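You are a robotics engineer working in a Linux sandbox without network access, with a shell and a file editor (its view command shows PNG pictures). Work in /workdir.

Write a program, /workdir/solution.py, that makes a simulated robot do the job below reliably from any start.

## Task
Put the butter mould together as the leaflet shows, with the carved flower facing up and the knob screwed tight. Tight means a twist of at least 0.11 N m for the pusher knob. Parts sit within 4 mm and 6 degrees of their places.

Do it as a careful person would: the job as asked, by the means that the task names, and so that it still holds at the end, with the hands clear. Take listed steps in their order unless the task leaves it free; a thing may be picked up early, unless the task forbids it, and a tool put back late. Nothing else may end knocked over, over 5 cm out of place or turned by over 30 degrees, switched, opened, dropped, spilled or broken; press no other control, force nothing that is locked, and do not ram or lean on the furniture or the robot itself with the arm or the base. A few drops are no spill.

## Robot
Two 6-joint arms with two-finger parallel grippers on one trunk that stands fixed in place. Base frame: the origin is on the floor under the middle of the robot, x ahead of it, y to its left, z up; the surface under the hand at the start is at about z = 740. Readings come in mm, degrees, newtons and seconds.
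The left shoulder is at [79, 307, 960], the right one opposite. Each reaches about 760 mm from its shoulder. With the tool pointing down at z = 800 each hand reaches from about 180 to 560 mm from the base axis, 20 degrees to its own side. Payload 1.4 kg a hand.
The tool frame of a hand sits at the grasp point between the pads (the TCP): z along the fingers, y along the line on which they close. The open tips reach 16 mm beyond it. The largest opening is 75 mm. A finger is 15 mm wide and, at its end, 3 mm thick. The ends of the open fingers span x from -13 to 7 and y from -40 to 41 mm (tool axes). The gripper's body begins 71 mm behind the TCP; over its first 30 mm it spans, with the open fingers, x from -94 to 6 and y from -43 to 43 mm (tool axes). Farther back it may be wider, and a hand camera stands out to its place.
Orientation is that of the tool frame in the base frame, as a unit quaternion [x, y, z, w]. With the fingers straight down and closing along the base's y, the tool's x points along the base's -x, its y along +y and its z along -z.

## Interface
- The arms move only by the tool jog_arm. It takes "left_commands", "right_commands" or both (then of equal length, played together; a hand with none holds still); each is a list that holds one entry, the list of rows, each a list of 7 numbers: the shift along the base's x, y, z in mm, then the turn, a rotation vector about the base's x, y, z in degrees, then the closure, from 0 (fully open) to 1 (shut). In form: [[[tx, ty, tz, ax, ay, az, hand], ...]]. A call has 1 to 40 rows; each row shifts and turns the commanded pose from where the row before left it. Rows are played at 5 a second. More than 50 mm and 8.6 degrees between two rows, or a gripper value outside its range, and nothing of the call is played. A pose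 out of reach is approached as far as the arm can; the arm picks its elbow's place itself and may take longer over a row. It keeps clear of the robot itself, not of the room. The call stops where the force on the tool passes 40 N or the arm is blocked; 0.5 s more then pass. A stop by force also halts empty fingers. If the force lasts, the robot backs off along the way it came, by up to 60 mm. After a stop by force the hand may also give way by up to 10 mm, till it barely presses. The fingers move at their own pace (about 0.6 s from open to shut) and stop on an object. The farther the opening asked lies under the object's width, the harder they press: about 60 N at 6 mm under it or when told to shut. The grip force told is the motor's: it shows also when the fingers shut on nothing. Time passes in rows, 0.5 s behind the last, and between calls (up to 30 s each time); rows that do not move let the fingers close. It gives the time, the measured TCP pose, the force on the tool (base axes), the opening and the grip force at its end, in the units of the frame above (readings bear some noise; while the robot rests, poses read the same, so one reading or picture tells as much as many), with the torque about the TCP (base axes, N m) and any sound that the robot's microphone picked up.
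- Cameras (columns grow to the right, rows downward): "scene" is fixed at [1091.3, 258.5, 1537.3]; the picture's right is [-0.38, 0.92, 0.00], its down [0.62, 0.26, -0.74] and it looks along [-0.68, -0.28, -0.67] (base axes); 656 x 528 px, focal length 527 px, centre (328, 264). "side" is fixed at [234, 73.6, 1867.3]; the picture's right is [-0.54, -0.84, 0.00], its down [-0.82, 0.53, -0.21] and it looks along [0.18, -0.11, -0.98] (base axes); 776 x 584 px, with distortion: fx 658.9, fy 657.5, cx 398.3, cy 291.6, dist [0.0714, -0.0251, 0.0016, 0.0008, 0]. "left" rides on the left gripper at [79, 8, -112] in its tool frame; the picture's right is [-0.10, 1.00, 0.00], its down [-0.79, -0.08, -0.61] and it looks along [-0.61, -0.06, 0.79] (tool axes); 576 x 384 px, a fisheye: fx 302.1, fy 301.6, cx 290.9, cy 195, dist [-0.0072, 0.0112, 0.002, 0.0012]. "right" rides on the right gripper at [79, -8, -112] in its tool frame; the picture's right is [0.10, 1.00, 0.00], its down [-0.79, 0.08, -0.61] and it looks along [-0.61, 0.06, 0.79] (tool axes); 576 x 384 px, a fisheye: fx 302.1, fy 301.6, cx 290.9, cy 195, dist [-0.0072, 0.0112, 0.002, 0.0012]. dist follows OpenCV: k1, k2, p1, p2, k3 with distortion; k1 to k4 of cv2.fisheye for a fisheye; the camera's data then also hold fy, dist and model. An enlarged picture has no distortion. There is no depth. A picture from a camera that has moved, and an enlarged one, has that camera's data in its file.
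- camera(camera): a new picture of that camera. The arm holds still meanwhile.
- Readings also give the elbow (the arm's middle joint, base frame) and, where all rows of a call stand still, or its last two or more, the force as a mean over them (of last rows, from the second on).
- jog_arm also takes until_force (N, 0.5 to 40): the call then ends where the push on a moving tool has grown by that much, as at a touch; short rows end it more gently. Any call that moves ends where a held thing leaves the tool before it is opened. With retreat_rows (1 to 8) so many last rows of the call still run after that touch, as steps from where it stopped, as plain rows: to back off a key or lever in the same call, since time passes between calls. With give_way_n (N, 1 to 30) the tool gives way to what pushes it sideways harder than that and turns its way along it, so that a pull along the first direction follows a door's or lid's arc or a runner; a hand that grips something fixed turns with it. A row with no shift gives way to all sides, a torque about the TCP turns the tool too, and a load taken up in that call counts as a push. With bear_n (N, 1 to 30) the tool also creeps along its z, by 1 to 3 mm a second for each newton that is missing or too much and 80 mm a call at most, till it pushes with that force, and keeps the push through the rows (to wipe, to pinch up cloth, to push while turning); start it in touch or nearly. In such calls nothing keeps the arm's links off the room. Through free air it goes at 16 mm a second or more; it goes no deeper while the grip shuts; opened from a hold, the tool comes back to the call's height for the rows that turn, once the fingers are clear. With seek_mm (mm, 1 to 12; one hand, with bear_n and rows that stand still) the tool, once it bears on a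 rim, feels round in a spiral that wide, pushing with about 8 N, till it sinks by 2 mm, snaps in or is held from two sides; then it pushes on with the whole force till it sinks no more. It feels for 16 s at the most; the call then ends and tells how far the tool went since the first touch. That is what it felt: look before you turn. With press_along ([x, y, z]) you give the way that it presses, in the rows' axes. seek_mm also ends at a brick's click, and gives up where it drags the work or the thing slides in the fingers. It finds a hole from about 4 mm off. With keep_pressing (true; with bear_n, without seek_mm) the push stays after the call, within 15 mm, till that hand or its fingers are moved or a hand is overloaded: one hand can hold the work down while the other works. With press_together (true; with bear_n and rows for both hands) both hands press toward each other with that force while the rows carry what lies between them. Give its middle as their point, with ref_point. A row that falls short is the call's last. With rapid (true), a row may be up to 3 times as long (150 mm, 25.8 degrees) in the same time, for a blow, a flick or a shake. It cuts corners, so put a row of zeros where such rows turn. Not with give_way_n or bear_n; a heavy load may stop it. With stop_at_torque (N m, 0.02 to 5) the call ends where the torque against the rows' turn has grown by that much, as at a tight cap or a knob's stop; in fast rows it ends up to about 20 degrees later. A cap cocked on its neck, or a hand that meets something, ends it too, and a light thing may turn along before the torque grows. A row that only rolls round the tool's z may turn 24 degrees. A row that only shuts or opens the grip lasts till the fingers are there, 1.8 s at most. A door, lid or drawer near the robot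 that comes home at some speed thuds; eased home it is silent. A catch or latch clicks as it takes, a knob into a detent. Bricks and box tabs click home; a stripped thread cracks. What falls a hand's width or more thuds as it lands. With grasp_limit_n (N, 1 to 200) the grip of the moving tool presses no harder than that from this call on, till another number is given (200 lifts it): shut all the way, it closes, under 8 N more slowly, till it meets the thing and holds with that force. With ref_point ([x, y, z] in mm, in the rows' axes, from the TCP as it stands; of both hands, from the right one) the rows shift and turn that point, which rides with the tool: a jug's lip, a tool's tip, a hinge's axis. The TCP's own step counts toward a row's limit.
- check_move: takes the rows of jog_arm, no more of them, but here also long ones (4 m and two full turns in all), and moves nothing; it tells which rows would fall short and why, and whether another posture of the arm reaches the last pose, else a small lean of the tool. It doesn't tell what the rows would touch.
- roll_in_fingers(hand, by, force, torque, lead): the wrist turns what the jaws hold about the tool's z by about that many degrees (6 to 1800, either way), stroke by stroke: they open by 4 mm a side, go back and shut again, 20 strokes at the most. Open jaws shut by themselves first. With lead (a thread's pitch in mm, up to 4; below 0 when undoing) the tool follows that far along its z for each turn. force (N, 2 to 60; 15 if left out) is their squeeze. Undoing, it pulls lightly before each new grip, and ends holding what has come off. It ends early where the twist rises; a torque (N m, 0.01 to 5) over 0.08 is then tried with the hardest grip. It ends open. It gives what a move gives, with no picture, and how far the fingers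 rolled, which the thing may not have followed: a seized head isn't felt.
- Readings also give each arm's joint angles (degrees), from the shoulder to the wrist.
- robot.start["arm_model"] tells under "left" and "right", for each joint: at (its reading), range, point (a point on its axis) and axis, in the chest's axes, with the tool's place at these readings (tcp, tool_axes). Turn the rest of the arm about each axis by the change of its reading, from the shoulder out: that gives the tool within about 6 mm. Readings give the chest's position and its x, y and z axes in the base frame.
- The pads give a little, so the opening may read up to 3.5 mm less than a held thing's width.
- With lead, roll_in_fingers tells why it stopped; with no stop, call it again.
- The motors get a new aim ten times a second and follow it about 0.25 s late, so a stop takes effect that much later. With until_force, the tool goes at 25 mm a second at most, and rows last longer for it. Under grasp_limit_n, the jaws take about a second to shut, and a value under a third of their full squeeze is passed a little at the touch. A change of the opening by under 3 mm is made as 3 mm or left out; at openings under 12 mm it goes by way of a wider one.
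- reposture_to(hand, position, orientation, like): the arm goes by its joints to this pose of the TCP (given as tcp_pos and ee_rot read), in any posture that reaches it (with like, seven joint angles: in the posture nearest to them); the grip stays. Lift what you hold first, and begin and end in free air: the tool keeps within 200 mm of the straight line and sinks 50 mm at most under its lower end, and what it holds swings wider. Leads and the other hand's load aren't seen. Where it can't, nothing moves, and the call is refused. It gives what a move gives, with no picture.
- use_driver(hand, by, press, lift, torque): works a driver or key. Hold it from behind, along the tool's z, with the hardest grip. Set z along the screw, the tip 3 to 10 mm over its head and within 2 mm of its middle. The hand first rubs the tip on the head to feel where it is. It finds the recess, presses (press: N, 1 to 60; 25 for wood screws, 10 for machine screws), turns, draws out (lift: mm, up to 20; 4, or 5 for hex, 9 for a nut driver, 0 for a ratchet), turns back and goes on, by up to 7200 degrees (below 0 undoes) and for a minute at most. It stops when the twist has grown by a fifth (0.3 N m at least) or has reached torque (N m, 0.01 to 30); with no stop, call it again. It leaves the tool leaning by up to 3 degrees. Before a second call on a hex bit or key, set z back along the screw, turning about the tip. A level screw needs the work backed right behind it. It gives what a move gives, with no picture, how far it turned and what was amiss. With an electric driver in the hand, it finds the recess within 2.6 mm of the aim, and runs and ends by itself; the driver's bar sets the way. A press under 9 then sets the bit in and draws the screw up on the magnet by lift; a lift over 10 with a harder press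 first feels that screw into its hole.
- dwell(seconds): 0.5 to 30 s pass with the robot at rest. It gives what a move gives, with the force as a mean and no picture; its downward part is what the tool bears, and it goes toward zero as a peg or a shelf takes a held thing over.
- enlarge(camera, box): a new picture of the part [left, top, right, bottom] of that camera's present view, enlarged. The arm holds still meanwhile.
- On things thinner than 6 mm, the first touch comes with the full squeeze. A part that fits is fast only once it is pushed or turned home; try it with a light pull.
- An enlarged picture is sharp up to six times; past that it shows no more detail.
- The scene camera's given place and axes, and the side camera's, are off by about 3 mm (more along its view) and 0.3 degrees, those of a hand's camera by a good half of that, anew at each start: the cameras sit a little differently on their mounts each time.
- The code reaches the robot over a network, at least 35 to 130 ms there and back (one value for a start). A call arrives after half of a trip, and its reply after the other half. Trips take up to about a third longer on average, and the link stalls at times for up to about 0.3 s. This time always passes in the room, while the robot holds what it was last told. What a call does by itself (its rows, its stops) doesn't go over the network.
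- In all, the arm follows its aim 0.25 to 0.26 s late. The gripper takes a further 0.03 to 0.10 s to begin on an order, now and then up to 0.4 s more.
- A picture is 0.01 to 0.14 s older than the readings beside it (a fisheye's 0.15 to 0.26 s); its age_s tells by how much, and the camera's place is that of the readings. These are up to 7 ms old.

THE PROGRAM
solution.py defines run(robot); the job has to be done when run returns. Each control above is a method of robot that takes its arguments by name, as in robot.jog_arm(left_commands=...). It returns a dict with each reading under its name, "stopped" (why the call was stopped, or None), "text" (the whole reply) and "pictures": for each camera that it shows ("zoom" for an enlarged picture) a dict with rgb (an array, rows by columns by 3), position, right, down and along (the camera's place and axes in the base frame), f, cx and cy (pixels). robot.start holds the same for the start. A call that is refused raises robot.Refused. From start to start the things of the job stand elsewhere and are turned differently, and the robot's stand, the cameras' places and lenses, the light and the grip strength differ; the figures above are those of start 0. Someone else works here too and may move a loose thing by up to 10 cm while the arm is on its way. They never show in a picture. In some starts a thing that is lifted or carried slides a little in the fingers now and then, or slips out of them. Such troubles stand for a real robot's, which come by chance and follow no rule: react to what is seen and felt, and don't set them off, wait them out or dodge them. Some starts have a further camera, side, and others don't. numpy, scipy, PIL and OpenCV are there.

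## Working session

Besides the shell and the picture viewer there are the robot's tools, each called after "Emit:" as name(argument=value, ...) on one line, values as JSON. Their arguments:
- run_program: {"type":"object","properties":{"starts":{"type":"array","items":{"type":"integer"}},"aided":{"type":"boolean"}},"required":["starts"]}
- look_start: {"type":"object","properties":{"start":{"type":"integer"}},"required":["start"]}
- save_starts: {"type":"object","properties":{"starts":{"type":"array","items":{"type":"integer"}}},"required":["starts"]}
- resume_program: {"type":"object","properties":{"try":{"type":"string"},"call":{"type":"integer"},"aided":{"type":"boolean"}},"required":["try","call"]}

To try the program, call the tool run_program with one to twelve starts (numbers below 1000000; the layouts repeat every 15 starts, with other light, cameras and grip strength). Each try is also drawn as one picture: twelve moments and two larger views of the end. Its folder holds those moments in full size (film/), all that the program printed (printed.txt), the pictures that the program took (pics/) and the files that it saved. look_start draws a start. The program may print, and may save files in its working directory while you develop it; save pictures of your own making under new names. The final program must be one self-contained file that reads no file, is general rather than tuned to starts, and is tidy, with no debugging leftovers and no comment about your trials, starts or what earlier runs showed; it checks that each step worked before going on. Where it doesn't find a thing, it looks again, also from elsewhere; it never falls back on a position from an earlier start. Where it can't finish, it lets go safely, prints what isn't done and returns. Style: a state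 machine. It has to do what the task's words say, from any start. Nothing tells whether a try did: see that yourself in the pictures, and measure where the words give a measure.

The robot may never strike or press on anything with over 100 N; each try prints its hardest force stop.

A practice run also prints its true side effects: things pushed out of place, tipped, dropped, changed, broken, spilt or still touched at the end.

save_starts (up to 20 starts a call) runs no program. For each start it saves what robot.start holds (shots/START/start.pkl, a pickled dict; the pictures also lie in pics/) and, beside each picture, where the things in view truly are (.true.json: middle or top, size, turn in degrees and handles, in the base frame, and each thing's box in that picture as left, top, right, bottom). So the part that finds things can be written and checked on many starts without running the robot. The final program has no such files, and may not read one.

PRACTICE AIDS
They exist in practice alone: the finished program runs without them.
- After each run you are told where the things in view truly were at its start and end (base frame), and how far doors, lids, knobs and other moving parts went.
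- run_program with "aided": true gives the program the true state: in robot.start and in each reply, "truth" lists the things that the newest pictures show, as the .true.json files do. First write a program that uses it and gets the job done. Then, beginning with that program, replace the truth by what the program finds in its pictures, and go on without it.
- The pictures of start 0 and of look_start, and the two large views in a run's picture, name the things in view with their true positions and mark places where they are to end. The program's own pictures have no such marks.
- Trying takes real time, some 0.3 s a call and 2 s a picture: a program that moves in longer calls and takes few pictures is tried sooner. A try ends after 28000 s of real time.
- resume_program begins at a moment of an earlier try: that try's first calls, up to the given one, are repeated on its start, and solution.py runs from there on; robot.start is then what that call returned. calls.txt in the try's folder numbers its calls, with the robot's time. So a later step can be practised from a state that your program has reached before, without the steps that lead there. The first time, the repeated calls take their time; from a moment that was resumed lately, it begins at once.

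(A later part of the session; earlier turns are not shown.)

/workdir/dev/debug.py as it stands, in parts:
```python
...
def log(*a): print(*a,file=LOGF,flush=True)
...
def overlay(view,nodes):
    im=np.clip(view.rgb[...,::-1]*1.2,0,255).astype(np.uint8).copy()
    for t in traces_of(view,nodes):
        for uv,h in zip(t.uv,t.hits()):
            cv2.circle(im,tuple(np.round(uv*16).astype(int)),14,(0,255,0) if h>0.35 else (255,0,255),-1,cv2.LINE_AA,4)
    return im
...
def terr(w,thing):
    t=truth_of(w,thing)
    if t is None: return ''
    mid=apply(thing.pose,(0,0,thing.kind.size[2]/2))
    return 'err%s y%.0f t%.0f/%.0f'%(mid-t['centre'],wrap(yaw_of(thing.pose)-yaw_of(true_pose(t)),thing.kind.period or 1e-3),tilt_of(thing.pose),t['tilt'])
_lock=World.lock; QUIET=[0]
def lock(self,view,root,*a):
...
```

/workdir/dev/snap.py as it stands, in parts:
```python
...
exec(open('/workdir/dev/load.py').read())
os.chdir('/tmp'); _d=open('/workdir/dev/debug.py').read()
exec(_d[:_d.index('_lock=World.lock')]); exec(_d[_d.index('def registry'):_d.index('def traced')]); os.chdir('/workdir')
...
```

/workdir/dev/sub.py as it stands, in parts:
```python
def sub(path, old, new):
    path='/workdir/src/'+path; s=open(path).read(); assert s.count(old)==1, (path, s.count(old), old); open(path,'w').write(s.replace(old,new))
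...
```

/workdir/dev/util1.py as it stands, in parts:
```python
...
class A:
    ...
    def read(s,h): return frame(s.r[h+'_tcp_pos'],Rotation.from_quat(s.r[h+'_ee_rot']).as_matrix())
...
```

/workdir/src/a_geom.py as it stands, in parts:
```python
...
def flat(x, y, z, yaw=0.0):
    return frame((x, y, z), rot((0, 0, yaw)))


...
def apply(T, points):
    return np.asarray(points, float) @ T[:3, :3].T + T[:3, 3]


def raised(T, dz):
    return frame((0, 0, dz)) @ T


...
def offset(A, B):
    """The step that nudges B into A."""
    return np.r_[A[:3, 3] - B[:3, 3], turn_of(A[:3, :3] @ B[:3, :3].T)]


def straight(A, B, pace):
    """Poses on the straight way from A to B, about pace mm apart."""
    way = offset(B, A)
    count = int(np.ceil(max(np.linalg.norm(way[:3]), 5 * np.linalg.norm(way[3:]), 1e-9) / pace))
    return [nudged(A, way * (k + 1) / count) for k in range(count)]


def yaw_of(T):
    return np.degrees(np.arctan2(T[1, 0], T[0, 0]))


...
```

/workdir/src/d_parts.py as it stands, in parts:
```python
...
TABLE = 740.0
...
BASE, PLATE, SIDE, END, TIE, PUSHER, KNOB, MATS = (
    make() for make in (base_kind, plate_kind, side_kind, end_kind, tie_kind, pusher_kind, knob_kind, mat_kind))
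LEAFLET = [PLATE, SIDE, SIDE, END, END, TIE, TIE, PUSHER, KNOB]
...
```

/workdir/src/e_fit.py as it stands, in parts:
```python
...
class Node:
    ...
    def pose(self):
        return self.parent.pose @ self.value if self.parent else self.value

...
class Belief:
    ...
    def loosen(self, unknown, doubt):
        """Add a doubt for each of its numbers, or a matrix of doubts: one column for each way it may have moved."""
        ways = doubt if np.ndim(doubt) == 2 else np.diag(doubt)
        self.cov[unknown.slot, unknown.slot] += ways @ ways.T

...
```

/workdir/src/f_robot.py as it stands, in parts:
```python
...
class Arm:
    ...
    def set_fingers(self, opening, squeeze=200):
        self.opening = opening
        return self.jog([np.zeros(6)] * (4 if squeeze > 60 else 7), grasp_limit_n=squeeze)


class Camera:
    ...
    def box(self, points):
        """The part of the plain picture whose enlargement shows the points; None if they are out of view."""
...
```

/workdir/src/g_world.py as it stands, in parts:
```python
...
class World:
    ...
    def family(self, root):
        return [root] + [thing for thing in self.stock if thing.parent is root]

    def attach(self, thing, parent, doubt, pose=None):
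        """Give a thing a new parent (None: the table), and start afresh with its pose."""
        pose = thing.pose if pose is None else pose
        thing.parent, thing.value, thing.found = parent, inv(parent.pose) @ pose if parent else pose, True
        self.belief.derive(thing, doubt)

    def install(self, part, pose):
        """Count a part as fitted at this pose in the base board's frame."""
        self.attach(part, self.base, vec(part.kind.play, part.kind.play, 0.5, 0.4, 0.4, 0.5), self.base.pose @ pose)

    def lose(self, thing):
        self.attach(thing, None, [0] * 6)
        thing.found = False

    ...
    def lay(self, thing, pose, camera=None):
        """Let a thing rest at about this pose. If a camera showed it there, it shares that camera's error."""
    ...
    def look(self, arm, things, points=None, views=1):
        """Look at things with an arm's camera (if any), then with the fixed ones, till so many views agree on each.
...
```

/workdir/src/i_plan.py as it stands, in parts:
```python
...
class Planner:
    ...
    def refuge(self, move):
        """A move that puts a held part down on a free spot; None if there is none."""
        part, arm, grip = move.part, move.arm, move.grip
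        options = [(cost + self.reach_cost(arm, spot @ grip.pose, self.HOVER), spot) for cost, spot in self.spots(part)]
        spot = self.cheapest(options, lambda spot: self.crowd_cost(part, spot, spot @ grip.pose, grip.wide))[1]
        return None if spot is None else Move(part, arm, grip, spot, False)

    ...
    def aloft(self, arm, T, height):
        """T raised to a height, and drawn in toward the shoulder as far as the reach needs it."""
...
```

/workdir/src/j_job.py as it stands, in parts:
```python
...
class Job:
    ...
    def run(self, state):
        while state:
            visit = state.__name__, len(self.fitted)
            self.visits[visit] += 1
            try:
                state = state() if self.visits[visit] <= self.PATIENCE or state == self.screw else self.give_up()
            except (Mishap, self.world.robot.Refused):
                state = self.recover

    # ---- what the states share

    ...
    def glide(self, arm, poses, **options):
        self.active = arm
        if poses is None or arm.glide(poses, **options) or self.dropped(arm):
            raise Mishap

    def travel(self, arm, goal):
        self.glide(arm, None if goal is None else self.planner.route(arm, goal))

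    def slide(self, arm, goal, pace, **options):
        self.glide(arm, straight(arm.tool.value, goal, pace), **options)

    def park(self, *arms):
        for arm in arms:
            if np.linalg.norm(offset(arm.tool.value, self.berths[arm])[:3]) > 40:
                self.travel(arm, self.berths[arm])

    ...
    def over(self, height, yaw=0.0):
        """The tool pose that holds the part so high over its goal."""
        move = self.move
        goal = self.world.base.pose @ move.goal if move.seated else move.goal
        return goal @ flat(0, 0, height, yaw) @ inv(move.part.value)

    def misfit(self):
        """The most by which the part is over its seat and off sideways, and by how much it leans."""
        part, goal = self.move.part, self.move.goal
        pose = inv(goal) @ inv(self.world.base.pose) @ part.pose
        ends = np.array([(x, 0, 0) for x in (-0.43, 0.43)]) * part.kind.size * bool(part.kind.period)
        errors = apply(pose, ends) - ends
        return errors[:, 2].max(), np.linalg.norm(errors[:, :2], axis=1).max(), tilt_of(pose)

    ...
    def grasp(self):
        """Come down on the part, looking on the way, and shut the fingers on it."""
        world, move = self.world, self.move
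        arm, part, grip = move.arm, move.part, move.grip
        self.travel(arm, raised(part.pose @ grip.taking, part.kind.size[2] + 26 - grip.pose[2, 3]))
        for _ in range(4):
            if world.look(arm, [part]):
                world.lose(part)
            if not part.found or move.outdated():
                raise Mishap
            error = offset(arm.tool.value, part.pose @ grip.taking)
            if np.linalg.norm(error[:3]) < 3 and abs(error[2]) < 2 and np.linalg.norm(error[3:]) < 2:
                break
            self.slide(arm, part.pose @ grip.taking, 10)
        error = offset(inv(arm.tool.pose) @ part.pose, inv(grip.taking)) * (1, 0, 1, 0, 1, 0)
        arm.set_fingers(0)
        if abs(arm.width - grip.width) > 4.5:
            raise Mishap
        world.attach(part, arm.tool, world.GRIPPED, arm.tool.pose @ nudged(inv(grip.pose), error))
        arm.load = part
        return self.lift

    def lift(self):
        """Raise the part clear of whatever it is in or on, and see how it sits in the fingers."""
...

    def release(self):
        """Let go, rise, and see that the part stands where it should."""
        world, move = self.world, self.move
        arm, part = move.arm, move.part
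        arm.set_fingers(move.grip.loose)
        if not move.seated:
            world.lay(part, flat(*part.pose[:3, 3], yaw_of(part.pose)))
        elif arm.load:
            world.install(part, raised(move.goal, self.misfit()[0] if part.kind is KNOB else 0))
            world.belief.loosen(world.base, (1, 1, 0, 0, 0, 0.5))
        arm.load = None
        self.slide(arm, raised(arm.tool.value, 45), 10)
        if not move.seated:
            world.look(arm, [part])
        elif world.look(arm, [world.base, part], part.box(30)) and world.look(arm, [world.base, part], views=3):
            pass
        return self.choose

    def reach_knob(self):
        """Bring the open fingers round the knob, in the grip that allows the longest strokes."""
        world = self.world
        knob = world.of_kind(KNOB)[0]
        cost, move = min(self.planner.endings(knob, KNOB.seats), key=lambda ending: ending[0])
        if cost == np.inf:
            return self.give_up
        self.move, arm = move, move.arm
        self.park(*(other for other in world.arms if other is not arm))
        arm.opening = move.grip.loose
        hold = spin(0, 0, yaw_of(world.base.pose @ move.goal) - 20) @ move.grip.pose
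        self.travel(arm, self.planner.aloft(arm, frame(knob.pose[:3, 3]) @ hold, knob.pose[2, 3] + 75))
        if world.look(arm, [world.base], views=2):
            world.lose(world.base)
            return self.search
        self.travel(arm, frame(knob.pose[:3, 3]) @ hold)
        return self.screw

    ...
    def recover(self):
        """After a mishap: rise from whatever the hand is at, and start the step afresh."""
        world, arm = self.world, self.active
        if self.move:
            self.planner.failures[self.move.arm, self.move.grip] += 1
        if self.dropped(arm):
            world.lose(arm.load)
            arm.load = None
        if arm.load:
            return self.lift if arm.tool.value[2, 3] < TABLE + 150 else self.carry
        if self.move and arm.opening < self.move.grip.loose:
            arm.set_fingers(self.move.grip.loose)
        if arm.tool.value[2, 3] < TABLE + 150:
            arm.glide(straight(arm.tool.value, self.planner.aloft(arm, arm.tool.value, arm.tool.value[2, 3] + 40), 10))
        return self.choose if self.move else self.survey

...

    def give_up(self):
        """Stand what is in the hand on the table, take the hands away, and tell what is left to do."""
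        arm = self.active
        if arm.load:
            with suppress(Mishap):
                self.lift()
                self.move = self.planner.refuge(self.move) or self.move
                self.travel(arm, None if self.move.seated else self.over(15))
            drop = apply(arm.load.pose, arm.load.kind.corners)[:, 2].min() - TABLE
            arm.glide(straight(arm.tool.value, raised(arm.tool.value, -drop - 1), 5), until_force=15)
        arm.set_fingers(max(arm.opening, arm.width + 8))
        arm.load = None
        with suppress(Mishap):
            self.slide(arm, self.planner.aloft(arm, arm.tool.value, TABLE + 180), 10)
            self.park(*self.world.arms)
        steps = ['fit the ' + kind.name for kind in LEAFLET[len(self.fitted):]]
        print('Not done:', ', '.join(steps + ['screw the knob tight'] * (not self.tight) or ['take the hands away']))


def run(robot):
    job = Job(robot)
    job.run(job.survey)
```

```bash
cd /workdir; cat src/i_plan.py; cat dev/debug.py dev/plancheck.py dev/mock.py dev/findcheck.py dev/build.py
```

```text
# ---------------------------------------------------------------- planning grips and ways

class Grip:
    """A way to hold a part: the tool's pose in the part's frame, and the width between the fingers.

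    With a skew, the fingers come down askew to the part and turn it square as they shut.
    """

    def __init__(self, pose, width, cost, skew=0.0, letting=7.0):
        self.pose, self.width, self.cost, self.skew = pose, width, cost, skew
        self.taking = spin(0, 0, skew) @ pose
        angle = np.radians(abs(skew))
        self.wide = min(width / np.cos(angle) + 32 * np.tan(angle) + 18, WIDEST)
        self.loose = width + letting


def pinch(yaw, tilt, shift, tip_height):
    """Tool pose over a part, tilted about the line of closing, with the lowest finger corner at a height."""
    T = spin(0, 0, yaw) @ DOWN @ spin(0, tilt, 0)
    lowest = apply(T, [(FINGER_FRONT, 0, 16), (-8, 0, 16)])[:, 2].min()
    pad = apply(T, PAD)
    return frame((shift - pad[0], -pad[1], tip_height - lowest)) @ T


def grips_of(kind):
    tilts = (0, -10, 10, -20, 20, -28, 28, -35, 35, -42, 42) + (-47, 47) * (kind in (TIE, KNOB))
    if kind in (PUSHER, KNOB):
        width, tip, letting = (22, 32, 7) if kind is PUSHER else (42, 11, 18)
        return [Grip(pinch(yaw, tilt, 0, tip), width, abs(tilt) / 12, letting=letting)
                for yaw in range(0, 360, 15) for tilt in tilts]
    tips, shifts = {PLATE: ((4,), (0, 10, 18, 26, 34)), SIDE: ((30,), (0, 12, 24, 36)),
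                    END: ((36, 42), (0, 5, 10, 15)), TIE: ((3,), (0, 8, 16, 28))}[kind]
    grips = [Grip(pinch(yaw, tilt, shift, tip), kind.size[1], abs(tilt) / 20 + abs(shift) / 25 + (tip - tips[0]) / 15)
             for yaw in (0, 180) for tilt in tilts for tip in tips for shift in sorted({*shifts, *(-s for s in shifts)})]
    if kind is TIE:
        grips += [Grip(pinch(yaw, tilt, 0, tips[0]), kind.size[1], abs(tilt) / 20 + 1 + abs(skew) / 15, skew)
                  for yaw in (0, 180) for tilt in tilts[3:] for skew in (-45, -30, -15, 15, 30, 45)]
    return grips


GRIPS = {kind: grips_of(kind) for kind in set(LEAFLET)}


class Move:
    """A part's trip in one grip: to its seat, or to a free spot from where another grip can take it."""

    def __init__(self, part, arm, grip, goal, seated):
        self.part, self.arm, self.grip, self.goal, self.seated = part, arm, grip, goal, seated
        self.start = part.pose

    def outdated(self):
        """Whether the part lies elsewhere than this move was planned for."""
        change = offset(self.part.pose, self.start)
        return np.linalg.norm(change[:3]) > 20 or np.linalg.norm(change[3:]) > 8 and bool(self.part.kind.period)


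class Planner:
    ROOM = 3.0                              # degrees to keep from the joints' limits
    HOVER = 45.0                            # a grip is taken and left by a straight way of this length
    RESTAGING = 2.5                         # the cost of putting a part down and taking it anew

    def __init__(self, world):
        self.world = world
        self.failures = Counter()           # how often each arm and grip has come to grief

    def obstacles(self, *leaving):
        return [node for node in self.world.things + self.world.fixtures if node not in leaving]

    def reach_cost(self, arm, T, rise):
        """The cost of working at T and up to rise over it; infinite out of reach."""
        room = min(arm.room(T), arm.room(raised(T, rise)))
        return np.inf if room < self.ROOM else 3 * max(0.0, 1 - room / 18) ** 2

    def crowd_cost(self, part, pose, T, opening):
        """The cost of the hand's nearness to things, at T and on its way up, with the part at this pose."""
        points = apply(T, hand_points(opening))
        if points[:, 2].min() < TABLE + 2 or gap(points, [Node(pose, shape=part.shape)], 3) < 2:
            return np.inf
        others = self.obstacles(part)
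        mats = self.world.of_kind(MATS)
        if gap(points, mats, 3) < 1.5:
            return np.inf
        others = [node for node in others if node not in mats]
        least = min(gap(points + (0, 0, rise), others, 12) for rise in (0, 15, 35))
        return np.inf if least < 1.5 else (12 - least) ** 2 / 50

    def cheapest(self, options, crowding):
        """The best of (cost, option) pairs after crowding(option), which is slow to work out, is added."""
        best = (np.inf, None)
        for cost, option in sorted(options, key=lambda pair: pair[0]):
            if cost >= best[0]:
                break
            best = min(best, (cost + crowding(option), option), key=lambda pair: pair[0])
        return best

    def plan(self, part, seats):
        """The next move that brings a part nearer to one of the seats (poses in the base board's frame), and the cost."""
        world, kind = self.world, part.kind
        known = {}

        def crowd(pose, hold, opening):
            key = (pose.tobytes(), hold.tobytes(), opening)
            if key not in known:
                known[key] = self.crowd_cost(part, pose, pose @ hold, opening)
            return known[key]

        def at_seat(move):
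            return crowd(world.base.pose @ move.goal, move.grip.pose, move.grip.loose)

        def at_pick(move):
            turned = apply(part.pose @ spin(0, 0, move.grip.skew), kind.points)
            if move.grip.skew and gap(turned, self.obstacles(part, *world.of_kind(MATS)), 5) < 4:
                return np.inf
            return crowd(part.pose, move.grip.taking, move.grip.wide)

        holds = [(arm, grip) for arm in world.arms for grip in GRIPS[kind]]
        picks = {(arm, grip): self.reach_cost(arm, part.pose @ grip.taking, self.HOVER) + self.failures[arm, grip]
                 for arm, grip in holds}
        ends = self.endings(part, seats)
        direct = self.cheapest([(cost + picks[m.arm, m.grip], m) for cost, m in ends], lambda m: at_seat(m) + at_pick(m))
        last_cost, last = self.cheapest([(cost, m) for cost, m in ends if not m.grip.skew], at_seat)
        if last is None or direct[0] < last_cost + self.RESTAGING:
            return direct

        def again(spot, crowded):
            return min(self.reach_cost(last.arm, twin @ last.grip.pose, self.HOVER) +
                       (crowd(twin, last.grip.pose, last.grip.wide) if crowded else 0) for twin in kind.twins(spot))

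        firsts = sorted((pair for pair in holds if picks[pair] < np.inf), key=lambda pair: picks[pair] + pair[1].cost)
        firsts = list(islice((pair for pair in firsts if at_pick(Move(part, *pair, None, False)) < np.inf), 12))
        options = []
        for spot_cost, spot in self.spots(part):
            spot_cost += again(spot, False)
            for arm, grip in firsts if spot_cost < np.inf else ():
                cost = spot_cost + 0.5 * grip.cost + picks[arm, grip] + self.reach_cost(arm, spot @ grip.pose, self.HOVER)
                options.append((cost, Move(part, arm, grip, spot, False)))
        cost, move = self.cheapest(options, lambda m: at_pick(m) + crowd(m.goal, m.grip.pose, m.grip.wide) + again(m.goal, True))
        return min(direct, (cost + last_cost + self.RESTAGING, move), key=lambda pair: pair[0])

    def endings(self, part, seats):
        """All the ways to hold a part in one of the seats, as (cost, move) pairs."""
        kind, found, known = part.kind, [], {}
        goals = [goal for seat in seats for goal in kind.twins(seat)]
        for arm, grip, goal in product(self.world.arms, GRIPS[kind], goals):
            key = (arm, *(goal @ grip.pose).round(2).flat)
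            if key not in known:
                known[key] = self.seat_cost(arm, kind, goal, grip.pose)
            found.append((grip.cost + known[key], Move(part, arm, grip, goal, True)))
        return found

    def seat_cost(self, arm, kind, goal, hold):
        """The cost of holding a part in its seat. The knob needs room to be turned there."""
        seat = self.world.base.pose @ goal
        cost = self.reach_cost(arm, seat @ hold, kind.entry + 15)
        if kind is KNOB and cost < np.inf:
            stroke = 10 * len(self.arc(arm, raised(seat, kind.entry), hold, -10))
            return cost / 3 + 500 / stroke if stroke >= 50 and tilt_of(hold @ DOWN) < 36 else np.inf
        return cost

    def arc(self, arm, pose, hold, step):
        """The tool's poses as it turns a thing about the upright, step by step, as far as the arm can go."""
        poses = (pose @ spin(0, 0, yaw) @ hold for yaw in np.arange(1, 240 // abs(step)) * step)
        return list(takewhile(lambda T: arm.room(T) >= self.ROOM + 2, poses))

    def refuge(self, move):
        """A move that puts a held part down on a free spot; None if there is none."""
        part, arm, grip = move.part, move.arm, move.grip
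        options = [(cost + self.reach_cost(arm, spot @ grip.pose, self.HOVER), spot) for cost, spot in self.spots(part)]
        spot = self.cheapest(options, lambda spot: self.crowd_cost(part, spot, spot @ grip.pose, grip.wide))[1]
        return None if spot is None else Move(part, arm, grip, spot, False)

    def spots(self, part):
        """Free places on the bare table near the robot, as (cost, pose) pairs."""
        others = self.obstacles(part)
        found = []
        for x in range(240, 401, 40):
            for y in range(-240, 241, 40):
                for yaw in range(0, 360, 30):
                    pose = flat(x, y, TABLE, yaw)
                    free = gap(apply(pose, part.kind.points[::3]), others, 50)
                    if free > 20:
                        found.append(((50 - free) / 40 + np.hypot(x - 310, y) / 250, pose))
        return sorted(found, key=lambda pair: pair[0])[:120]

    def outlook(self, arm, point):
        """A tool pose high over the table from which the hand's camera sees a point past the fingers."""
        bearing = np.degrees(np.arctan2(*(point - arm.linkage.foot)[1::-1]))
        options = []
        for tilt in (0, 10, 20, 30):
            for distance in (360, 320):
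                T = spin(0, 0, bearing) @ DOWN @ spin(0, -tilt, 0)
                T = frame(point - apply(T, arm.camera.node.value[:3, 3] + distance * unit(vec(-0.22, 0, 1)))) @ T
                if T[2, 3] > TABLE + 165:
                    options.append((tilt / 20 + (360 - distance) / 80 + self.reach_cost(arm, T, 0), T))
        return min(options, key=lambda pair: pair[0])

    def berth(self, arm):
        """Where the idle arm waits: out to its side, and out of the fixed cameras' sight lines if it can be."""
        side = np.sign(arm.linkage.foot[1])
        table = np.array([(x, y, TABLE + 30) for x in range(300, 601, 50) for y in (-500, -400, *range(-300, 101, 50), 250)], float)
        options = []
        for bearing in (72, 55, 38, 90):
            T = flat(*arm.linkage.foot[:2], 1000, side * bearing) @ frame((230, 0, 0)) @ DOWN
            rods = arm.rods(arm.linkage.inverse(T)[0]) + [Rod(apply(T, (0, 0, -30)), apply(T, (-44, 0, -150)), 70.0)]
            hidden = [np.any([rod.blocks(camera.node.pose[:3, 3], table) for rod in rods], axis=0).mean()
                      for camera in self.world.fixed_cameras]
            options.append((np.mean(hidden) + 0.03 * len(options), T))
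        return min(options, key=lambda pair: pair[0])[1]

    def aloft(self, arm, T, height):
        """T raised to a height, and drawn in toward the shoulder as far as the reach needs it."""
        T = raised(T, max(0.0, height - T[2, 3]))
        inward = unit(np.r_[arm.linkage.foot[:2] - T[:2, 3], 0])
        for pull in range(0, 200, 10):
            if arm.room(frame(inward * pull) @ T) >= self.ROOM - 1:
                return frame(inward * pull) @ T
        return None

    def route(self, arm, goal):
        """Poses, one a row, that lead the hand and its load up, across and down to a goal; None if there are none."""
        start, error = arm.tool.value, offset(arm.tool.value, arm.read)
        points = hand_points(arm.width if arm.load else arm.opening)
        if arm.load:
            points = np.vstack([points, apply(arm.load.value, arm.load.kind.points)])
        other = next(a for a in self.world.arms if a is not arm)
        things = self.obstacles(arm.load)

        def clearance(T):
            placed = apply(T, points)
            return min(gap(placed, things, 25), placed[:, 2].min() - TABLE, gap(placed[::5], [other.tool, other.links], 60) - 25)

        def swing(A, B):
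            qa, qb = (arm.linkage.inverse(nudged(T, -error))[0] for T in (A, B))
            count = 2 + int(np.abs(qb - qa).max() / 2.0)
            return [nudged(arm.linkage.forward(q)[0], error) for q in np.linspace(qa, qb, count)]

        def line(A, B):
            way = offset(B, A)
            return [nudged(A, way * share) for share in np.linspace(0, 1, 2 + int(np.linalg.norm(way[:3]) / 10))]

        ends = clearance(start), clearance(goal)
        lowest = cruise = min(start[2, 3], goal[2, 3])
        if np.linalg.norm(offset(start, goal)[:2]) > 40:
            cruise = max(lowest, TABLE + POST_TOP + 14 + max(-(points @ T[2, :3]).min() for T in (start, goal)))
        for height in np.r_[np.arange(cruise, TABLE + 330, 20), np.arange(cruise - 20, lowest, -20)]:
            up, down = self.aloft(arm, start, height), self.aloft(arm, goal, height)
            if up is None or down is None:
                continue
            path = line(start, up) + swing(up, down) + line(down, goal)
            gone = np.r_[0, np.cumsum([np.linalg.norm(offset(a, b) * (1, 1, 1, 2, 2, 2)) for a, b in zip(path, path[1:])])]
            needs = np.minimum(18, np.minimum(min(ends[0], 4) - 2 + gone / 6, min(ends[1], 4) - 2 + (gone[-1] - gone) / 6))
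            if all(clearance(path[k]) >= needs[k] for k in np.argsort(np.abs(gone - gone[-1] / 2))):
                return self.paced(path, 30.0 if arm.load else 42.0)
        return None

    @staticmethod
    def paced(path, pace):
        """Poses along a path, one a row, with a soft start and stop."""
        steps = [offset(b, a) for a, b in zip(path, path[1:])]
        rows = np.r_[0, np.cumsum([max(np.linalg.norm(s[:3]) / pace, np.linalg.norm(s[3:]) / 7.5, 1e-6) for s in steps])]
        count = int(np.ceil(rows[-1])) + 2
        speeds = np.minimum(1, np.minimum(np.arange(count) + 0.7, count - np.arange(count) - 0.6) / 2)
        poses = []
        for mark in np.cumsum(speeds) / speeds.sum() * rows[-1]:
            k = min(np.searchsorted(rows, mark), len(steps)) - 1
            poses.append(nudged(path[k], steps[k] * (mark - rows[k]) / (rows[k + 1] - rows[k])))
        return poses
import pickle,time,os
np.set_printoptions(precision=1,suppress=True,linewidth=200)
NAMES={'butter mould base':BASE,'carved flower plate':PLATE,'grooved side board':SIDE,'end board':END,'tie bar':TIE,'butter pusher':PUSHER,'pusher knob':KNOB,'mould parts board':MATS,'mould fittings board':MATS}
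def true_pose(t):
    k=NAMES[t['name']]
    T=flat(t['centre'][0],t['centre'][1],t['centre'][2]-t['size'][2]/2,t['yaw']+(90 if k in(END,TIE) else 0))
    if k is MATS: T[2,3]=740
    return T
LOGF=open('log.txt','w')
def log(*a): print(*a,file=LOGF,flush=True)
class Rec:
    def __init__(s,robot):
        s.robot=robot; s.Refused=robot.Refused; s.start=robot.start; s.n=0; s.f=open('calls.pkl','wb'); s.truth={}; s.t0=time.time(); s.keep('start',{},s.start)
    def keep(s,name,kw,r):
        pickle.dump((name,kw,r),s.f); s.f.flush()
        if 'truth' in r: s.last_truth=r['truth']
    def __getattr__(s,name):
        def call(**kw):
            s.n+=1
            r=getattr(s.robot,name)(**kw); s.keep(name,kw,r)
            if name not in('enlarge','camera'):
                h=kw.get('hand') or ('left' if 'left_commands' in kw else 'right')
                rows=kw.get(h+'_commands',[[]])[0]
                extra=[l for l in r['text'].split('\n') if not l.startswith(('clock','left','right','chest'))]
                log('   #%d %s %s %d rows %s'%(s.n,name,h[0],len(rows),np.sum(rows,0)[:6] if rows else ''),{k:v for k,v in kw.items() if 'commands' not in k} or '','t',r.get('clock'),'p',r.get(h+'_tcp_pos'),'F',r.get(h+'_force'),'w',r.get(h+'_width'),r.get(h+'_finger_force'),r['stopped'] or '',' '.join(extra)[:400])
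            return r
        return call
def overlay(view,nodes):
    im=np.clip(view.rgb[...,::-1]*1.2,0,255).astype(np.uint8).copy()
    for t in traces_of(view,nodes):
        for uv,h in zip(t.uv,t.hits()):
            cv2.circle(im,tuple(np.round(uv*16).astype(int)),14,(0,255,0) if h>0.35 else (255,0,255),-1,cv2.LINE_AA,4)
    return im
def p6(T): return np.r_[T[:3,3],turn_of(T[:3,:3])]
def truth_of(w,thing):
    ts=[t for t in getattr(w.robot,'last_truth',[]) if NAMES.get(t['name']) is thing.kind]
    if not ts: return None
    mid=apply(thing.pose,(0,0,thing.kind.size[2]/2))
    return min(ts,key=lambda t:np.linalg.norm(mid-t['centre']))
def terr(w,thing):
    t=truth_of(w,thing)
    if t is None: return ''
    mid=apply(thing.pose,(0,0,thing.kind.size[2]/2))
    return 'err%s y%.0f t%.0f/%.0f'%(mid-t['centre'],wrap(yaw_of(thing.pose)-yaw_of(true_pose(t)),thing.kind.period or 1e-3),tilt_of(thing.pose),t['tilt'])
_lock=World.lock; QUIET=[0]
def lock(self,view,root,*a):
    before=root.value; t0=time.time()
    s=_lock(self,view,root,*a)
    if QUIET[0]: return s
    cam=[c.name for c in self.fixed_cameras+[a.camera for a in self.arms] if c.node is view.camera][0]
    log('     @%d %-5s %-6s'%(view.n,cam,root.kind.name[:6]),'none' if s is None else '%.2f'%s,'d',offset(root.value,before),terr(self,root))
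    view.drawn=getattr(view,'drawn',[])+self.family(root)
    os.makedirs('ov',exist_ok=True)
    cv2.imwrite('ov/%03d_%s.jpg'%(view.n,cam),overlay(view,view.drawn),[cv2.IMWRITE_JPEG_QUALITY,88])
    return s
World.lock=lock
_view=Camera.view
def view(self,points):
    v=_view(self,points)
    if v: v.n=self.robot.n
    return v
Camera.view=view
_attempt=Finder.attempt
def attempt(self,thing,*a):
    thing.merit=m=_attempt(self,thing,*a); return m
Finder.attempt=attempt
_search=Finder.search
def search(self,sweeps):
    QUIET[0]=1; before=self.world.missing; _search(self,sweeps); QUIET[0]=0
    log('  FOUND',[(t.kind.name[:5],round(getattr(t,'merit',0),2),t.pose[:3,3].round().tolist()) for t in before if t.found],'missing',[t.kind.name for t in self.world.missing])
Finder.search=search
_misfit=Job.misfit
def misfit(self):
    m=_misfit(self); w=self.world; a,b=truth_of(w,self.move.part),truth_of(w,w.base); ex=''
    if a and b:
        k=self.move.part.kind; B=true_pose(b)
        if abs(wrap(yaw_of(B)-yaw_of(w.base.pose)))>90: B=B@spin(0,0,180)
        ex='true %s'%(apply(inv(self.move.goal)@inv(B),a['centre'])-(0,0,k.size[2]/2))
    log('  misfit',np.array(m),p6(inv(self.move.goal)@inv(w.base.pose)@self.move.part.pose),ex); return m
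Job.misfit=misfit
def gdesc(g): return 'yaw%.0f tilt%.0f sh%.0f z%.0f skew%.0f'%(yaw_of(g.pose),np.degrees(np.arcsin(g.pose[2,0])),apply(g.pose,(-1,0,6))[0],g.pose[2,3],g.skew)
def registry():
    G=globals(); reg={('c',k):v for k,v in G.items() if isinstance(v,type) and v.__module__==Job.__module__}
    for k in (BASE,PLATE,SIDE,END,TIE,PUSHER,KNOB,MATS):
        reg['k',k.name]=k; reg['s',k.name]=k.shape
        for i,g in enumerate(GRIPS.get(k,[])): reg['g',k.name,i]=g
    reg['p']=PALM
    for k,v in FINGERS.items(): reg['f',k]=v
    return reg
def snapshot(job,name):
    robot=job.world.robot; ids={id(v):k for k,v in registry().items()}; ids[id(robot)]='robot'; ids[id(job.finder)]='finder'
    for k,v in robot.start['pictures'].items(): ids[id(v)]=('pic',k)
    for a in job.world.arms: a.reply=None
    class P(pickle.Pickler):
        def persistent_id(s,o): return ids.get(id(o))
    os.makedirs('snaps',exist_ok=True)
    with open('snaps/%03d_%s.pkl'%(robot.n,name),'wb') as f: P(f).dump(job)
def unsnap(path,robot):
    reg=registry(); reg['robot']=robot; reg['finder']=None
    for k,v in robot.start['pictures'].items(): reg['pic',k]=v
    class U(pickle.Unpickler):
        def persistent_load(s,k): return reg[k]
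    job=U(open(path,'rb')).load(); job.finder=Finder(job.world); return job
def traced(name):
    f=getattr(Job,name)
    def g(self):
        m=self.move; robot=self.world.robot
        log('== %s fitted=%d n=%d real=%d'%(name,len(self.fitted),robot.n,time.time()-robot.t0),(m.part.kind.name,m.arm.name,gdesc(m.grip),'seat' if m.seated else 'spot',np.r_[m.goal[:2,3],yaw_of(m.goal)]) if m and name=='approach' else '')
        snapshot(self,name)
        if len(self.fitted)>=STOP[0] or time.time()-robot.t0>STOP[1]: print('dev stop'); return None
        try: return f(self)
        except Mishap:
            import traceback; log('MISHAP',[(fr.name,fr.lineno) for fr in traceback.extract_tb(__import__('sys').exc_info()[2])][1:]); raise
    g.__name__=name; setattr(Job,name,g)
STOP=[99,4000]; RESUME=None
_src=open('/workdir/src/j_job.py').read()
for _n in __import__('re').findall(r'def (\w+)\(self\)',_src[_src.index('# ---- the states'):]): traced(_n)
def run(robot):
    rec=Rec(robot)
    if RESUME:
        import glob
        path=glob.glob('/workdir/runs/%s/snaps/%s*'%RESUME)[0]; first=pickle.load(open(path.split('/snaps')[0]+'/calls.pkl','rb'))
        rec.start=first[2]; rec.f.seek(0); rec.f.truncate(); rec.keep(*first); rec.n=int(RESUME[1][:3])
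        job=unsnap(path,rec); job.run(getattr(job,os.path.basename(path)[4:-4]))
    else:
        job=Job(rec); job.run(job.survey)
exec(open('/workdir/dev/mock.py').read())
for n in map(int,sys.argv[1:]):
    w=mock_world(n); P=Planner(w); print('--- layout',n,w.base.pose[:2,3],round(yaw_of(w.base.pose)))
    free={k:list(k.seats) for k in LEAFLET}
    for kind in LEAFLET:
        part=[t for t in w.of_kind(kind) if t.parent is None][0]
        for leg in range(3):
            t0=time.time(); c,m=P.plan(part,free[kind]); dt=time.time()-t0
            if m is None: print(kind.name,'NO PLAN',part.pose[:3,3],round(dt,1)); goal=free[kind][0]; break
            goal=m.goal; T=(w.base.pose@goal if m.seated else goal)
            print('%-12s %-5s %s -> %s %s  crowd %.1f %.1f  %.1fs'%(kind.name,m.arm.name,gdesc(m.grip)+' sk%d'%m.grip.skew,'seat' if m.seated else 'spot',np.r_[goal[:2,3],yaw_of(goal)].round(),P.crowd_cost(part,part.pose,part.pose@m.grip.taking,m.grip.wide),P.crowd_cost(part,T,T@m.grip.pose,m.grip.loose),dt))
            if m.seated: break
            part.value=goal
        w.attach(part,w.base,w.FITTED,w.base.pose@goal)
        free[kind]=[s for s in free[kind] if np.linalg.norm(s[:3,3]-goal[:3,3])>1]
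# kinematic stand-in for planning checks only
exec(open('/workdir/dev/load.py').read())
import time
NAMES={'butter mould base':BASE,'carved flower plate':PLATE,'grooved side board':SIDE,'end board':END,'tie bar':TIE,'butter pusher':PUSHER,'pusher knob':KNOB,'mould parts board':MATS,'mould fittings board':MATS}
def true_pose(t):
    k=NAMES[t['name']]
    return flat(t['centre'][0],t['centre'][1],t['centre'][2]-t['size'][2]/2,t['yaw']+(90 if k in(END,TIE) else 0))
class Mock:
    def __init__(s,n): s.start=start(n)
def mock_world(n):
    w=World(Mock(n))
    for t in truth(n):
        if t['name'] in NAMES:
            T=true_pose(t)
            if NAMES[t['name']] is MATS: T[2,3]=740
            if t['tilt']: T[2,3]=749
            w.attach([m for m in w.missing if m.kind is NAMES[t['name']]][0],None,w.RESTING,T)
    return w
def gdesc(g):
    R=g.pose[:3,:3]; return 'yaw%4.0f tilt%3.0f sh%4.0f z%3.0f'%(yaw_of(g.pose),np.degrees(np.arcsin(R[2,0])),apply(g.pose,(-1,0,6))[0],g.pose[2,3])
exec(open('/workdir/dev/sv.py').read())
import itertools
for run in [RUNS[int(a)] for a in sys.argv[2:]]:
    t0=time.time(); sweeps=[]
    ys=itertools.cycle([None,280,-110,-500])
    for w,c,v,r in views_of(run):
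        if c.arm: break
        y=next(ys)
        if y is not None and c.name in sys.argv[1]: sweeps.append(Sweep(v,vec(200,y-210),vec(740,y+210)))
        if c is w.fixed_cameras[-1] and y==-500: break
    F=Finder(w); F.search(sweeps)
    T=true_things(run)
    def err(kind,pose):
        e=[np.r_[pose[:3,3]-t[:3,3],wrap(yaw_of(pose)-yaw_of(t),kind.period or 1e-3)] for k,t,_ in T if k is kind]
        return min(e,key=lambda d:np.linalg.norm(d[:2]))
    good=lambda e: np.linalg.norm(e[:2])<22 and abs(e[3])<12
    print('==',run,[c.name for c in w.fixed_cameras],'%.0fs'%(time.time()-t0),'missing',[t.kind.name for t in w.missing])
    print('   ',' '.join('%s %.2f%s'%(t.kind.name[:5],getattr(t,'merit',0),'' if good(err(t.kind,t.pose)) else ' BAD'+str(err(t.kind,t.pose))) for t in w.things))
# python3 dev/build.py [tail files...]  -> solution.py
import glob,sys
s=''.join(open(f).read() for f in sorted(glob.glob('/workdir/src/*.py')))
for f in sys.argv[1:]: s+='\n\n'+open(f).read()
open('/workdir/solution.py','w').write(s)
compile(s,'solution.py','exec')
```

```bash
cd /workdir; cat dev/sub.py; cat > /tmp/e.py <<'EOF'
exec(open('/workdir/dev/sub.py').read())
J='/workdir/src/j_job.py'
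s=open(J).read()
def rep(a,b):
    global s
    assert s.count(a)==1,(s.count(a),a)
    s=s.replace(a,b)
rep('''            try:
                state = state() if self.visits[visit] <= self.PATIENCE or state == self.screw else self.give_up()
            except (Mishap, self.world.robot.Refused):
                state = self.recover
''','''            if self.visits[visit] > self.PATIENCE and state != self.screw:
                state = self.give_up
            try:
                state = state()
            except (Mishap, self.world.robot.Refused):
                state = None if state == self.give_up else self.recover
''')
rep('''        self.glide(arm, straight(arm.tool.value, goal, pace), **options)
''','''        self.glide(arm, None if goal is None else straight(arm.tool.value, goal, pace), **options)
''')
a=s.index('    def release(self):'); b=s.index('    def reach_knob(self):')
s=s[:a]+'''    def release(self):
        """Let go and rise."""
        world, move = self.world, self.move
        arm, part = move.arm, move.part
        arm.set_fingers(move.grip.loose)
        if not move.seated:
            world.lay(part, flat(*part.pose[:3, 3], yaw_of(part.pose)))
        elif arm.load:
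            world.install(part, raised(move.goal, self.misfit()[0] if part.kind is KNOB else 0))
            world.belief.loosen(world.base, (1, 1, 0, 0, 0, 0.5))
        arm.load = None
        self.slide(arm, raised(arm.tool.value, 45), 10)
        return self.inspect if move.seated else self.choose

    def inspect(self):
        """See that the part has stayed in its seat. One that stands too high is to be fitted anew."""
        world, part = self.world, self.move.part
        for views in (1, 3):
            unseen = world.look(self.move.arm, [world.base, part], part.box(30), views)
            down = part.kind is KNOB or self.misfit()[0] < 3
            if down and not unseen:
                break
        if world.base in unseen:
            world.lose(world.base)
        elif not down:
            world.attach(part, None, world.LEANING)
        return self.choose

'''+s[b:]
rep('''        if abs(arm.width - grip.width) > 4.5:
            raise Mishap
        step = 6''','''        if arm.width < grip.width / 3:
            self.world.lose(knob)
        if abs(arm.width - grip.width) > 4.5:
            raise Mishap
        step = 6''')
rep('''            arm.glide(straight(arm.tool.value, self.planner.aloft(arm, arm.tool.value, arm.tool.value[2, 3] + 40), 10))
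''','''            with suppress(Mishap):
                self.slide(arm, self.planner.aloft(arm, arm.tool.value, arm.tool.value[2, 3] + 40), 10)
''')
a=s.index('    def give_up(self):'); b=s.index('def run(robot):')
s=s[:a]+'''    def give_up(self):
        """Tell what is left to do, stand what is in the hand on the table, and take the hands away."""
        steps = ['fit the ' + kind.name for kind in LEAFLET[len(self.fitted):]]
        print('Not done:', ', '.join(steps + ['screw the knob tight'] * (not self.tight) or ['take the hands away']))
        arm = self.active
        if arm.load:
            with suppress(Mishap):
                self.lift()
                self.move = self.planner.refuge(self.move) or self.move
                self.travel(arm, None if self.move.seated else self.over(15))
            drop = apply(arm.load.pose, arm.load.kind.corners)[:, 2].min() - TABLE
            arm.glide(straight(arm.tool.value, raised(arm.tool.value, -drop - 1), 5), until_force=15)
        arm.set_fingers(max(arm.opening, arm.width + 8))
        arm.load = None
        self.slide(arm, self.planner.aloft(arm, arm.tool.value, TABLE + 180), 10)
        self.park(*self.world.arms)


'''+s[b:]
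open(J,'w').write(s)

J='/workdir/dev/debug.py'
s=open(J).read()
a=s.index('def lock(self,view,root,*a):'); b=s.index('World.lock=lock')
s=s[:a]+'''def lock(self,views,root,*a,**k):
    before=root.value; t0=time.time()
    s,n=_lock(self,views,root,*a,**k)
    if QUIET[0] or not views: return s,n
    cams=[[c.name for c in self.fixed_cameras+[a.camera for a in self.arms] if c.node is v.camera][0] for v in views]
    log('     @%d %-11s %-6s'%(views[-1].n,'+'.join(c[:2] for c in cams),root.kind.name[:6]),'none' if s is None else '%.2f/%d'%(s,n),'d',offset(root.value,before),terr(self,root),'%.1fs'%(time.time()-t0))
    os.makedirs('ov',exist_ok=True)
    for view,cam in zip(views,cams):
        view.drawn=list(dict.fromkeys(getattr(view,'drawn',[])+self.family(root)))
        cv2.imwrite('ov/%03d_%s.jpg'%(view.n,cam),overlay(view,view.drawn),[cv2.IMWRITE_JPEG_QUALITY,88])
    return s,n
'''+s[b:]
open(J,'w').write(s)
J='/workdir/dev/plancheck.py'
s=open(J).read()
rep("w.attach(part,w.base,w.FITTED,w.base.pose@goal)","w.install(part,goal)")
open(J,'w').write(s)
EOF
python3 /tmp/e.py && python3 dev/build.py dev/debug.py && cat dev/load.py && (timeout 500 python3 dev/plancheck.py 6 8 14 2>&1 | tail -50)
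```

```text
def sub(path, old, new):
    path='/workdir/src/'+path; s=open(path).read(); assert s.count(old)==1, (path, s.count(old), old); open(path,'w').write(s.replace(old,new))
def between(path, a, b, new):
    path='/workdir/src/'+path; s=open(path).read(); i=s.index(a); j=s.index(b,i) if b else len(s); open(path,'w').write(s[:i]+new+s[j:])
import glob,os,pickle,json,sys,numpy as np
np.set_printoptions(precision=2,suppress=True,linewidth=200)
for _f in sorted(glob.glob('/workdir/src/*.py')):
    exec(compile(open(_f).read(),_f,'exec'))
exec(open('/workdir/dev/mont.py').read().split("if __name__")[0])
def start(s): return pickle.load(open(f'/workdir/shots/{s}/start.pkl','rb'))
def truth(s):
    th={}
    for f in sorted(glob.glob(f'/workdir/shots/{s}/pics/*.true.json')):
        for t in json.load(open(f))['things']: th[(t['name'],tuple(t['centre']))]=t
    return list(th.values())
--- layout 6 [489. -97.] -130
flower plate right yaw 180 tilt-35 sh   0 z 21 sk0 -> seat [  0.   0. 180.]  crowd 0.0 1.3  0.5s
side board   left  yaw  -0 tilt-20 sh   0 z 47 sk0 -> spot [320.   0. 180.]  crowd 0.0 0.0  0.9s
side board   right yaw  -0 tilt-10 sh   0 z 47 sk0 -> seat [  0. -36.   0.]  crowd 0.0 0.0  0.3s
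side board   left  yaw 180 tilt-20 sh   0 z 47 sk0 -> spot [320.   0.   0.]  crowd 0.0 0.0  0.7s
side board   right yaw 180 tilt-20 sh   0 z 47 sk0 -> seat [  0.  36. 180.]  crowd 0.0 0.0  0.2s
end board    right yaw 180 tilt-20 sh   0 z 53 sk0 -> seat [62.  0. 90.]  crowd 0.0 0.1  0.8s
end board    right yaw 180 tilt-42 sh  10 z 59 sk0 -> seat [-62.   0.  90.]  crowd 0.0 0.7  1.1s
tie bar      right yaw 180 tilt-35 sh   0 z 20 sk0 -> seat [80.  0. 90.]  crowd 0.0 1.4  0.7s
tie bar      right yaw  -0 tilt-35 sh   0 z 20 sk0 -> spot [320.   0. 150.]  crowd 0.0 0.0  1.9s
tie bar      left  yaw  -0 tilt-35 sh   0 z 20 sk0 -> seat [-80.   0. -90.]  crowd 0.0 1.4  0.6s
pusher       right yaw-105 tilt -0 sh   0 z 48 sk0 -> seat [  0.   0. 180.]  crowd 0.0 0.7  0.3s
knob         right yaw 120 tilt-42 sh   0 z 28 sk0 -> spot [320.   0.  30.]  crowd 0.0 0.0  1.5s
knob         right yaw-165 tilt-10 sh   0 z 28 sk0 -> seat [   0.    0. -120.]  crowd 0.0 0.0  0.6s
--- layout 8 [ 335. -204.] 15
flower plate right yaw  -0 tilt-10 sh   0 z 21 sk0 -> seat [  0.   0. 180.]  crowd 0.0 1.3  0.6s
side board   left  yaw  -0 tilt -0 sh   0 z 46 sk0 -> spot [280.   0.  90.]  crowd 0.0 0.0  0.7s
side board   right yaw 180 tilt -0 sh   0 z 46 sk0 -> seat [  0. -36.   0.]  crowd 0.0 0.0  0.3s
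side board NO PLAN [576.  54. 749.] 0.5
end board    right yaw 180 tilt-20 sh   0 z 53 sk0 -> seat [ 62.   0. -90.]  crowd 0.0 0.1  2.0s
end board    right yaw 180 tilt-20 sh   0 z 53 sk0 -> seat [-62.   0.  90.]  crowd 0.0 0.1  1.1s
tie bar      right yaw  -0 tilt -0 sh   0 z 19 sk0 -> seat [-80.   0.  90.]  crowd 0.0 1.4  1.3s
tie bar      right yaw  -0 tilt-42 sh   0 z 20 sk0 -> seat [ 80.   0. -90.]  crowd 0.0 1.4  0.8s
pusher       right yaw -90 tilt -0 sh   0 z 48 sk0 -> seat [0. 0. 0.]  crowd 0.0 0.3  0.5s
knob         right yaw 135 tilt 10 sh   0 z 28 sk0 -> seat [  0.   0. 150.]  crowd 0.0 0.0  0.6s
--- layout 14 [415. -98.] -150
flower plate left  yaw  -0 tilt -0 sh   0 z 20 sk0 -> spot [280.   0.  30.]  crowd 0.0 0.0  1.7s
flower plate right yaw 180 tilt-10 sh   0 z 21 sk0 -> seat [  0.   0. 180.]  crowd 0.0 1.3  0.5s
side board   left  yaw  -0 tilt-28 sh   0 z 47 sk0 -> seat [  0. -36.   0.]  crowd 0.0 0.0  0.2s
side board   left  yaw  -0 tilt-35 sh   0 z 47 sk0 -> spot [280.   0.  60.]  crowd 0.0 0.0  0.7s
side board   right yaw 180 tilt -0 sh   0 z 46 sk0 -> seat [  0.  36. 180.]  crowd 0.0 0.0  0.2s
end board    right yaw 180 tilt-20 sh   0 z 53 sk0 -> seat [62.  0. 90.]  crowd 0.0 0.1  1.6s
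end board    right yaw 180 tilt-20 sh   0 z 53 sk0 -> seat [-62.   0.  90.]  crowd 0.0 0.1  1.0s
tie bar      right yaw  -0 tilt-35 sh   0 z 20 sk15 -> seat [ 80.   0. -90.]  crowd 0.6 1.4  3.0s
tie bar NO PLAN [ 718. -330.  749.] 0.9
pusher       right yaw  90 tilt -0 sh   0 z 48 sk0 -> seat [0. 0. 0.]  crowd 0.0 0.3  0.5s
knob         right yaw -90 tilt-35 sh   0 z 28 sk0 -> seat [  0.   0. 180.]  crowd 0.0 0.0  1.9s
```

Emit:
run_program(starts=[0,3], aided=true)

```text
start 0: the program ran to its end; ended at 838 s after 368 calls; force stops 0; side effects: none; picture: runs/016_start0/film.png
truly, at the start (base frame, mm): butter mould base middle [426.0, -87.0, 790.0], turned -133.0 degrees; carved flower plate middle [424.0, 118.0, 758.0], turned -163.0 degrees; grooved side board middle [507.0, 285.0, 779.0], turned -2.0 degrees; end board middle [381.0, -304.0, 779.0], turned -87.0 degrees; tie bar middle [593.0, -54.0, 747.0], turned 1.0 degrees; grooved side board middle [541.0, 215.0, 779.0], turned -171.0 degrees; end board middle [385.0, -374.0, 779.0], turned -87.0 degrees; tie bar middle [510.0, -361.0, 756.0], turned -94.0 degrees; butter pusher middle [292.0, -460.0, 781.0], turned 128.0 degrees; pusher knob middle [537.0, -519.0, 767.0], turned 47.0 degrees; mould fittings board middle [477.0, -398.0, 750.0], turned -87.0 degrees; yellow t-shirt middle [571.0, 518.0, 772.0], its own corners (two of the hem, then the upper outer ends) [[575.0, 439.0, 741.0], [567.0, 511.0, 741.0], [669.0, 567.0, 741.0], [494.0, 463.0, 741.0]], the middle of its top edge [593.0, 602.0, 745.0], 21% lying open; mould parts board middle [520.0, 215.0, 744.0], turned -90.0 degrees
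truly, at the end (base frame, mm): butter mould base middle [426.0, -87.0, 790.0], turned -133.0 degrees; carved flower plate middle [426.0, -87.0, 769.0], turned -133.0 degrees; grooved side board middle [400.0, -62.0, 790.0], turned -133.0 degrees; end board middle [385.0, -132.0, 790.0], turned -133.0 degrees; tie bar middle [481.0, -29.0, 827.0], turned -133.0 degrees; grooved side board middle [453.0, -112.0, 790.0], turned 47.0 degrees; end board middle [469.0, -42.0, 790.0], turned -133.0 degrees; tie bar middle [372.0, -146.0, 827.0], turned -133.0 degrees; butter pusher middle [427.0, -87.0, 814.0], turned 45.0 degrees; pusher knob middle [427.0, -87.0, 858.0], turned 89.0 degrees; mould fittings board middle [477.0, -398.0, 750.0], turned -87.0 degrees
truly, parts that move: citrus press lever turns from 80 (shut) to 0 (open) degrees: 80 at the start, 80 to 80 on the way, 80 at the end; nut mill crank turns from 0 (shut) to 360 (open) degrees: -72000 at the start, -72000 to -72000 on the way, -72000 at the end
Done.

start 3: the program ran to its end; ended at 413 s after 220 calls; force stops 0; side effects: none; picture: runs/016_start3/film.png
truly, at the start (base frame, mm): butter mould base middle [401.0, -139.0, 790.0], turned -152.0 degrees; carved flower plate middle [472.0, 56.0, 758.0], turned -165.0 degrees; grooved side board middle [554.0, 236.0, 779.0], turned -57.0 degrees; end board middle [468.0, -346.0, 779.0], turned -91.0 degrees; tie bar middle [668.0, -101.0, 747.0], turned 34.0 degrees; grooved side board middle [618.0, 125.0, 779.0], turned 168.0 degrees; end board middle [466.0, -416.0, 779.0], turned -91.0 degrees; tie bar middle [594.0, -437.0, 756.0], turned 90.0 degrees; butter pusher middle [440.0, -504.0, 785.0], turned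 -158.0 degrees; pusher knob middle [623.0, -521.0, 767.0], turned -24.0 degrees; yellow t-shirt middle [621.0, 468.0, 772.0], its own corners (two of the hem, then the upper outer ends) [[625.0, 389.0, 741.0], [617.0, 461.0, 741.0], [719.0, 517.0, 741.0], [544.0, 413.0, 741.0]], the middle of its top edge [643.0, 552.0, 745.0], 21% lying open; mould parts board middle [549.0, 152.0, 744.0], turned -99.0 degrees; mould fittings board middle [556.0, -448.0, 750.0], turned -91.0 degrees
truly, at the end (base frame, mm): butter mould base middle [401.0, -139.0, 790.0], turned -152.0 degrees; carved flower plate middle [401.0, -138.0, 769.0], turned -152.0 degrees; grooved side board middle [384.0, -108.0, 790.0], turned -151.0 degrees; end board middle [456.0, -109.0, 790.0], turned -151.0 degrees; tie bar middle [668.0, -101.0, 747.0], turned 34.0 degrees; grooved side board middle [419.0, -171.0, 790.0], turned 28.0 degrees; end board middle [348.0, -168.0, 790.0], turned -152.0 degrees; tie bar middle [471.0, -101.0, 827.0], turned 28.0 degrees; butter pusher middle [440.0, -504.0, 785.0], turned -158.0 degrees; pusher knob middle [623.0, -521.0, 767.0], turned -24.0 degrees
Not done: fit the tie bar, fit the pusher, fit the knob, screw the knob tight
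```

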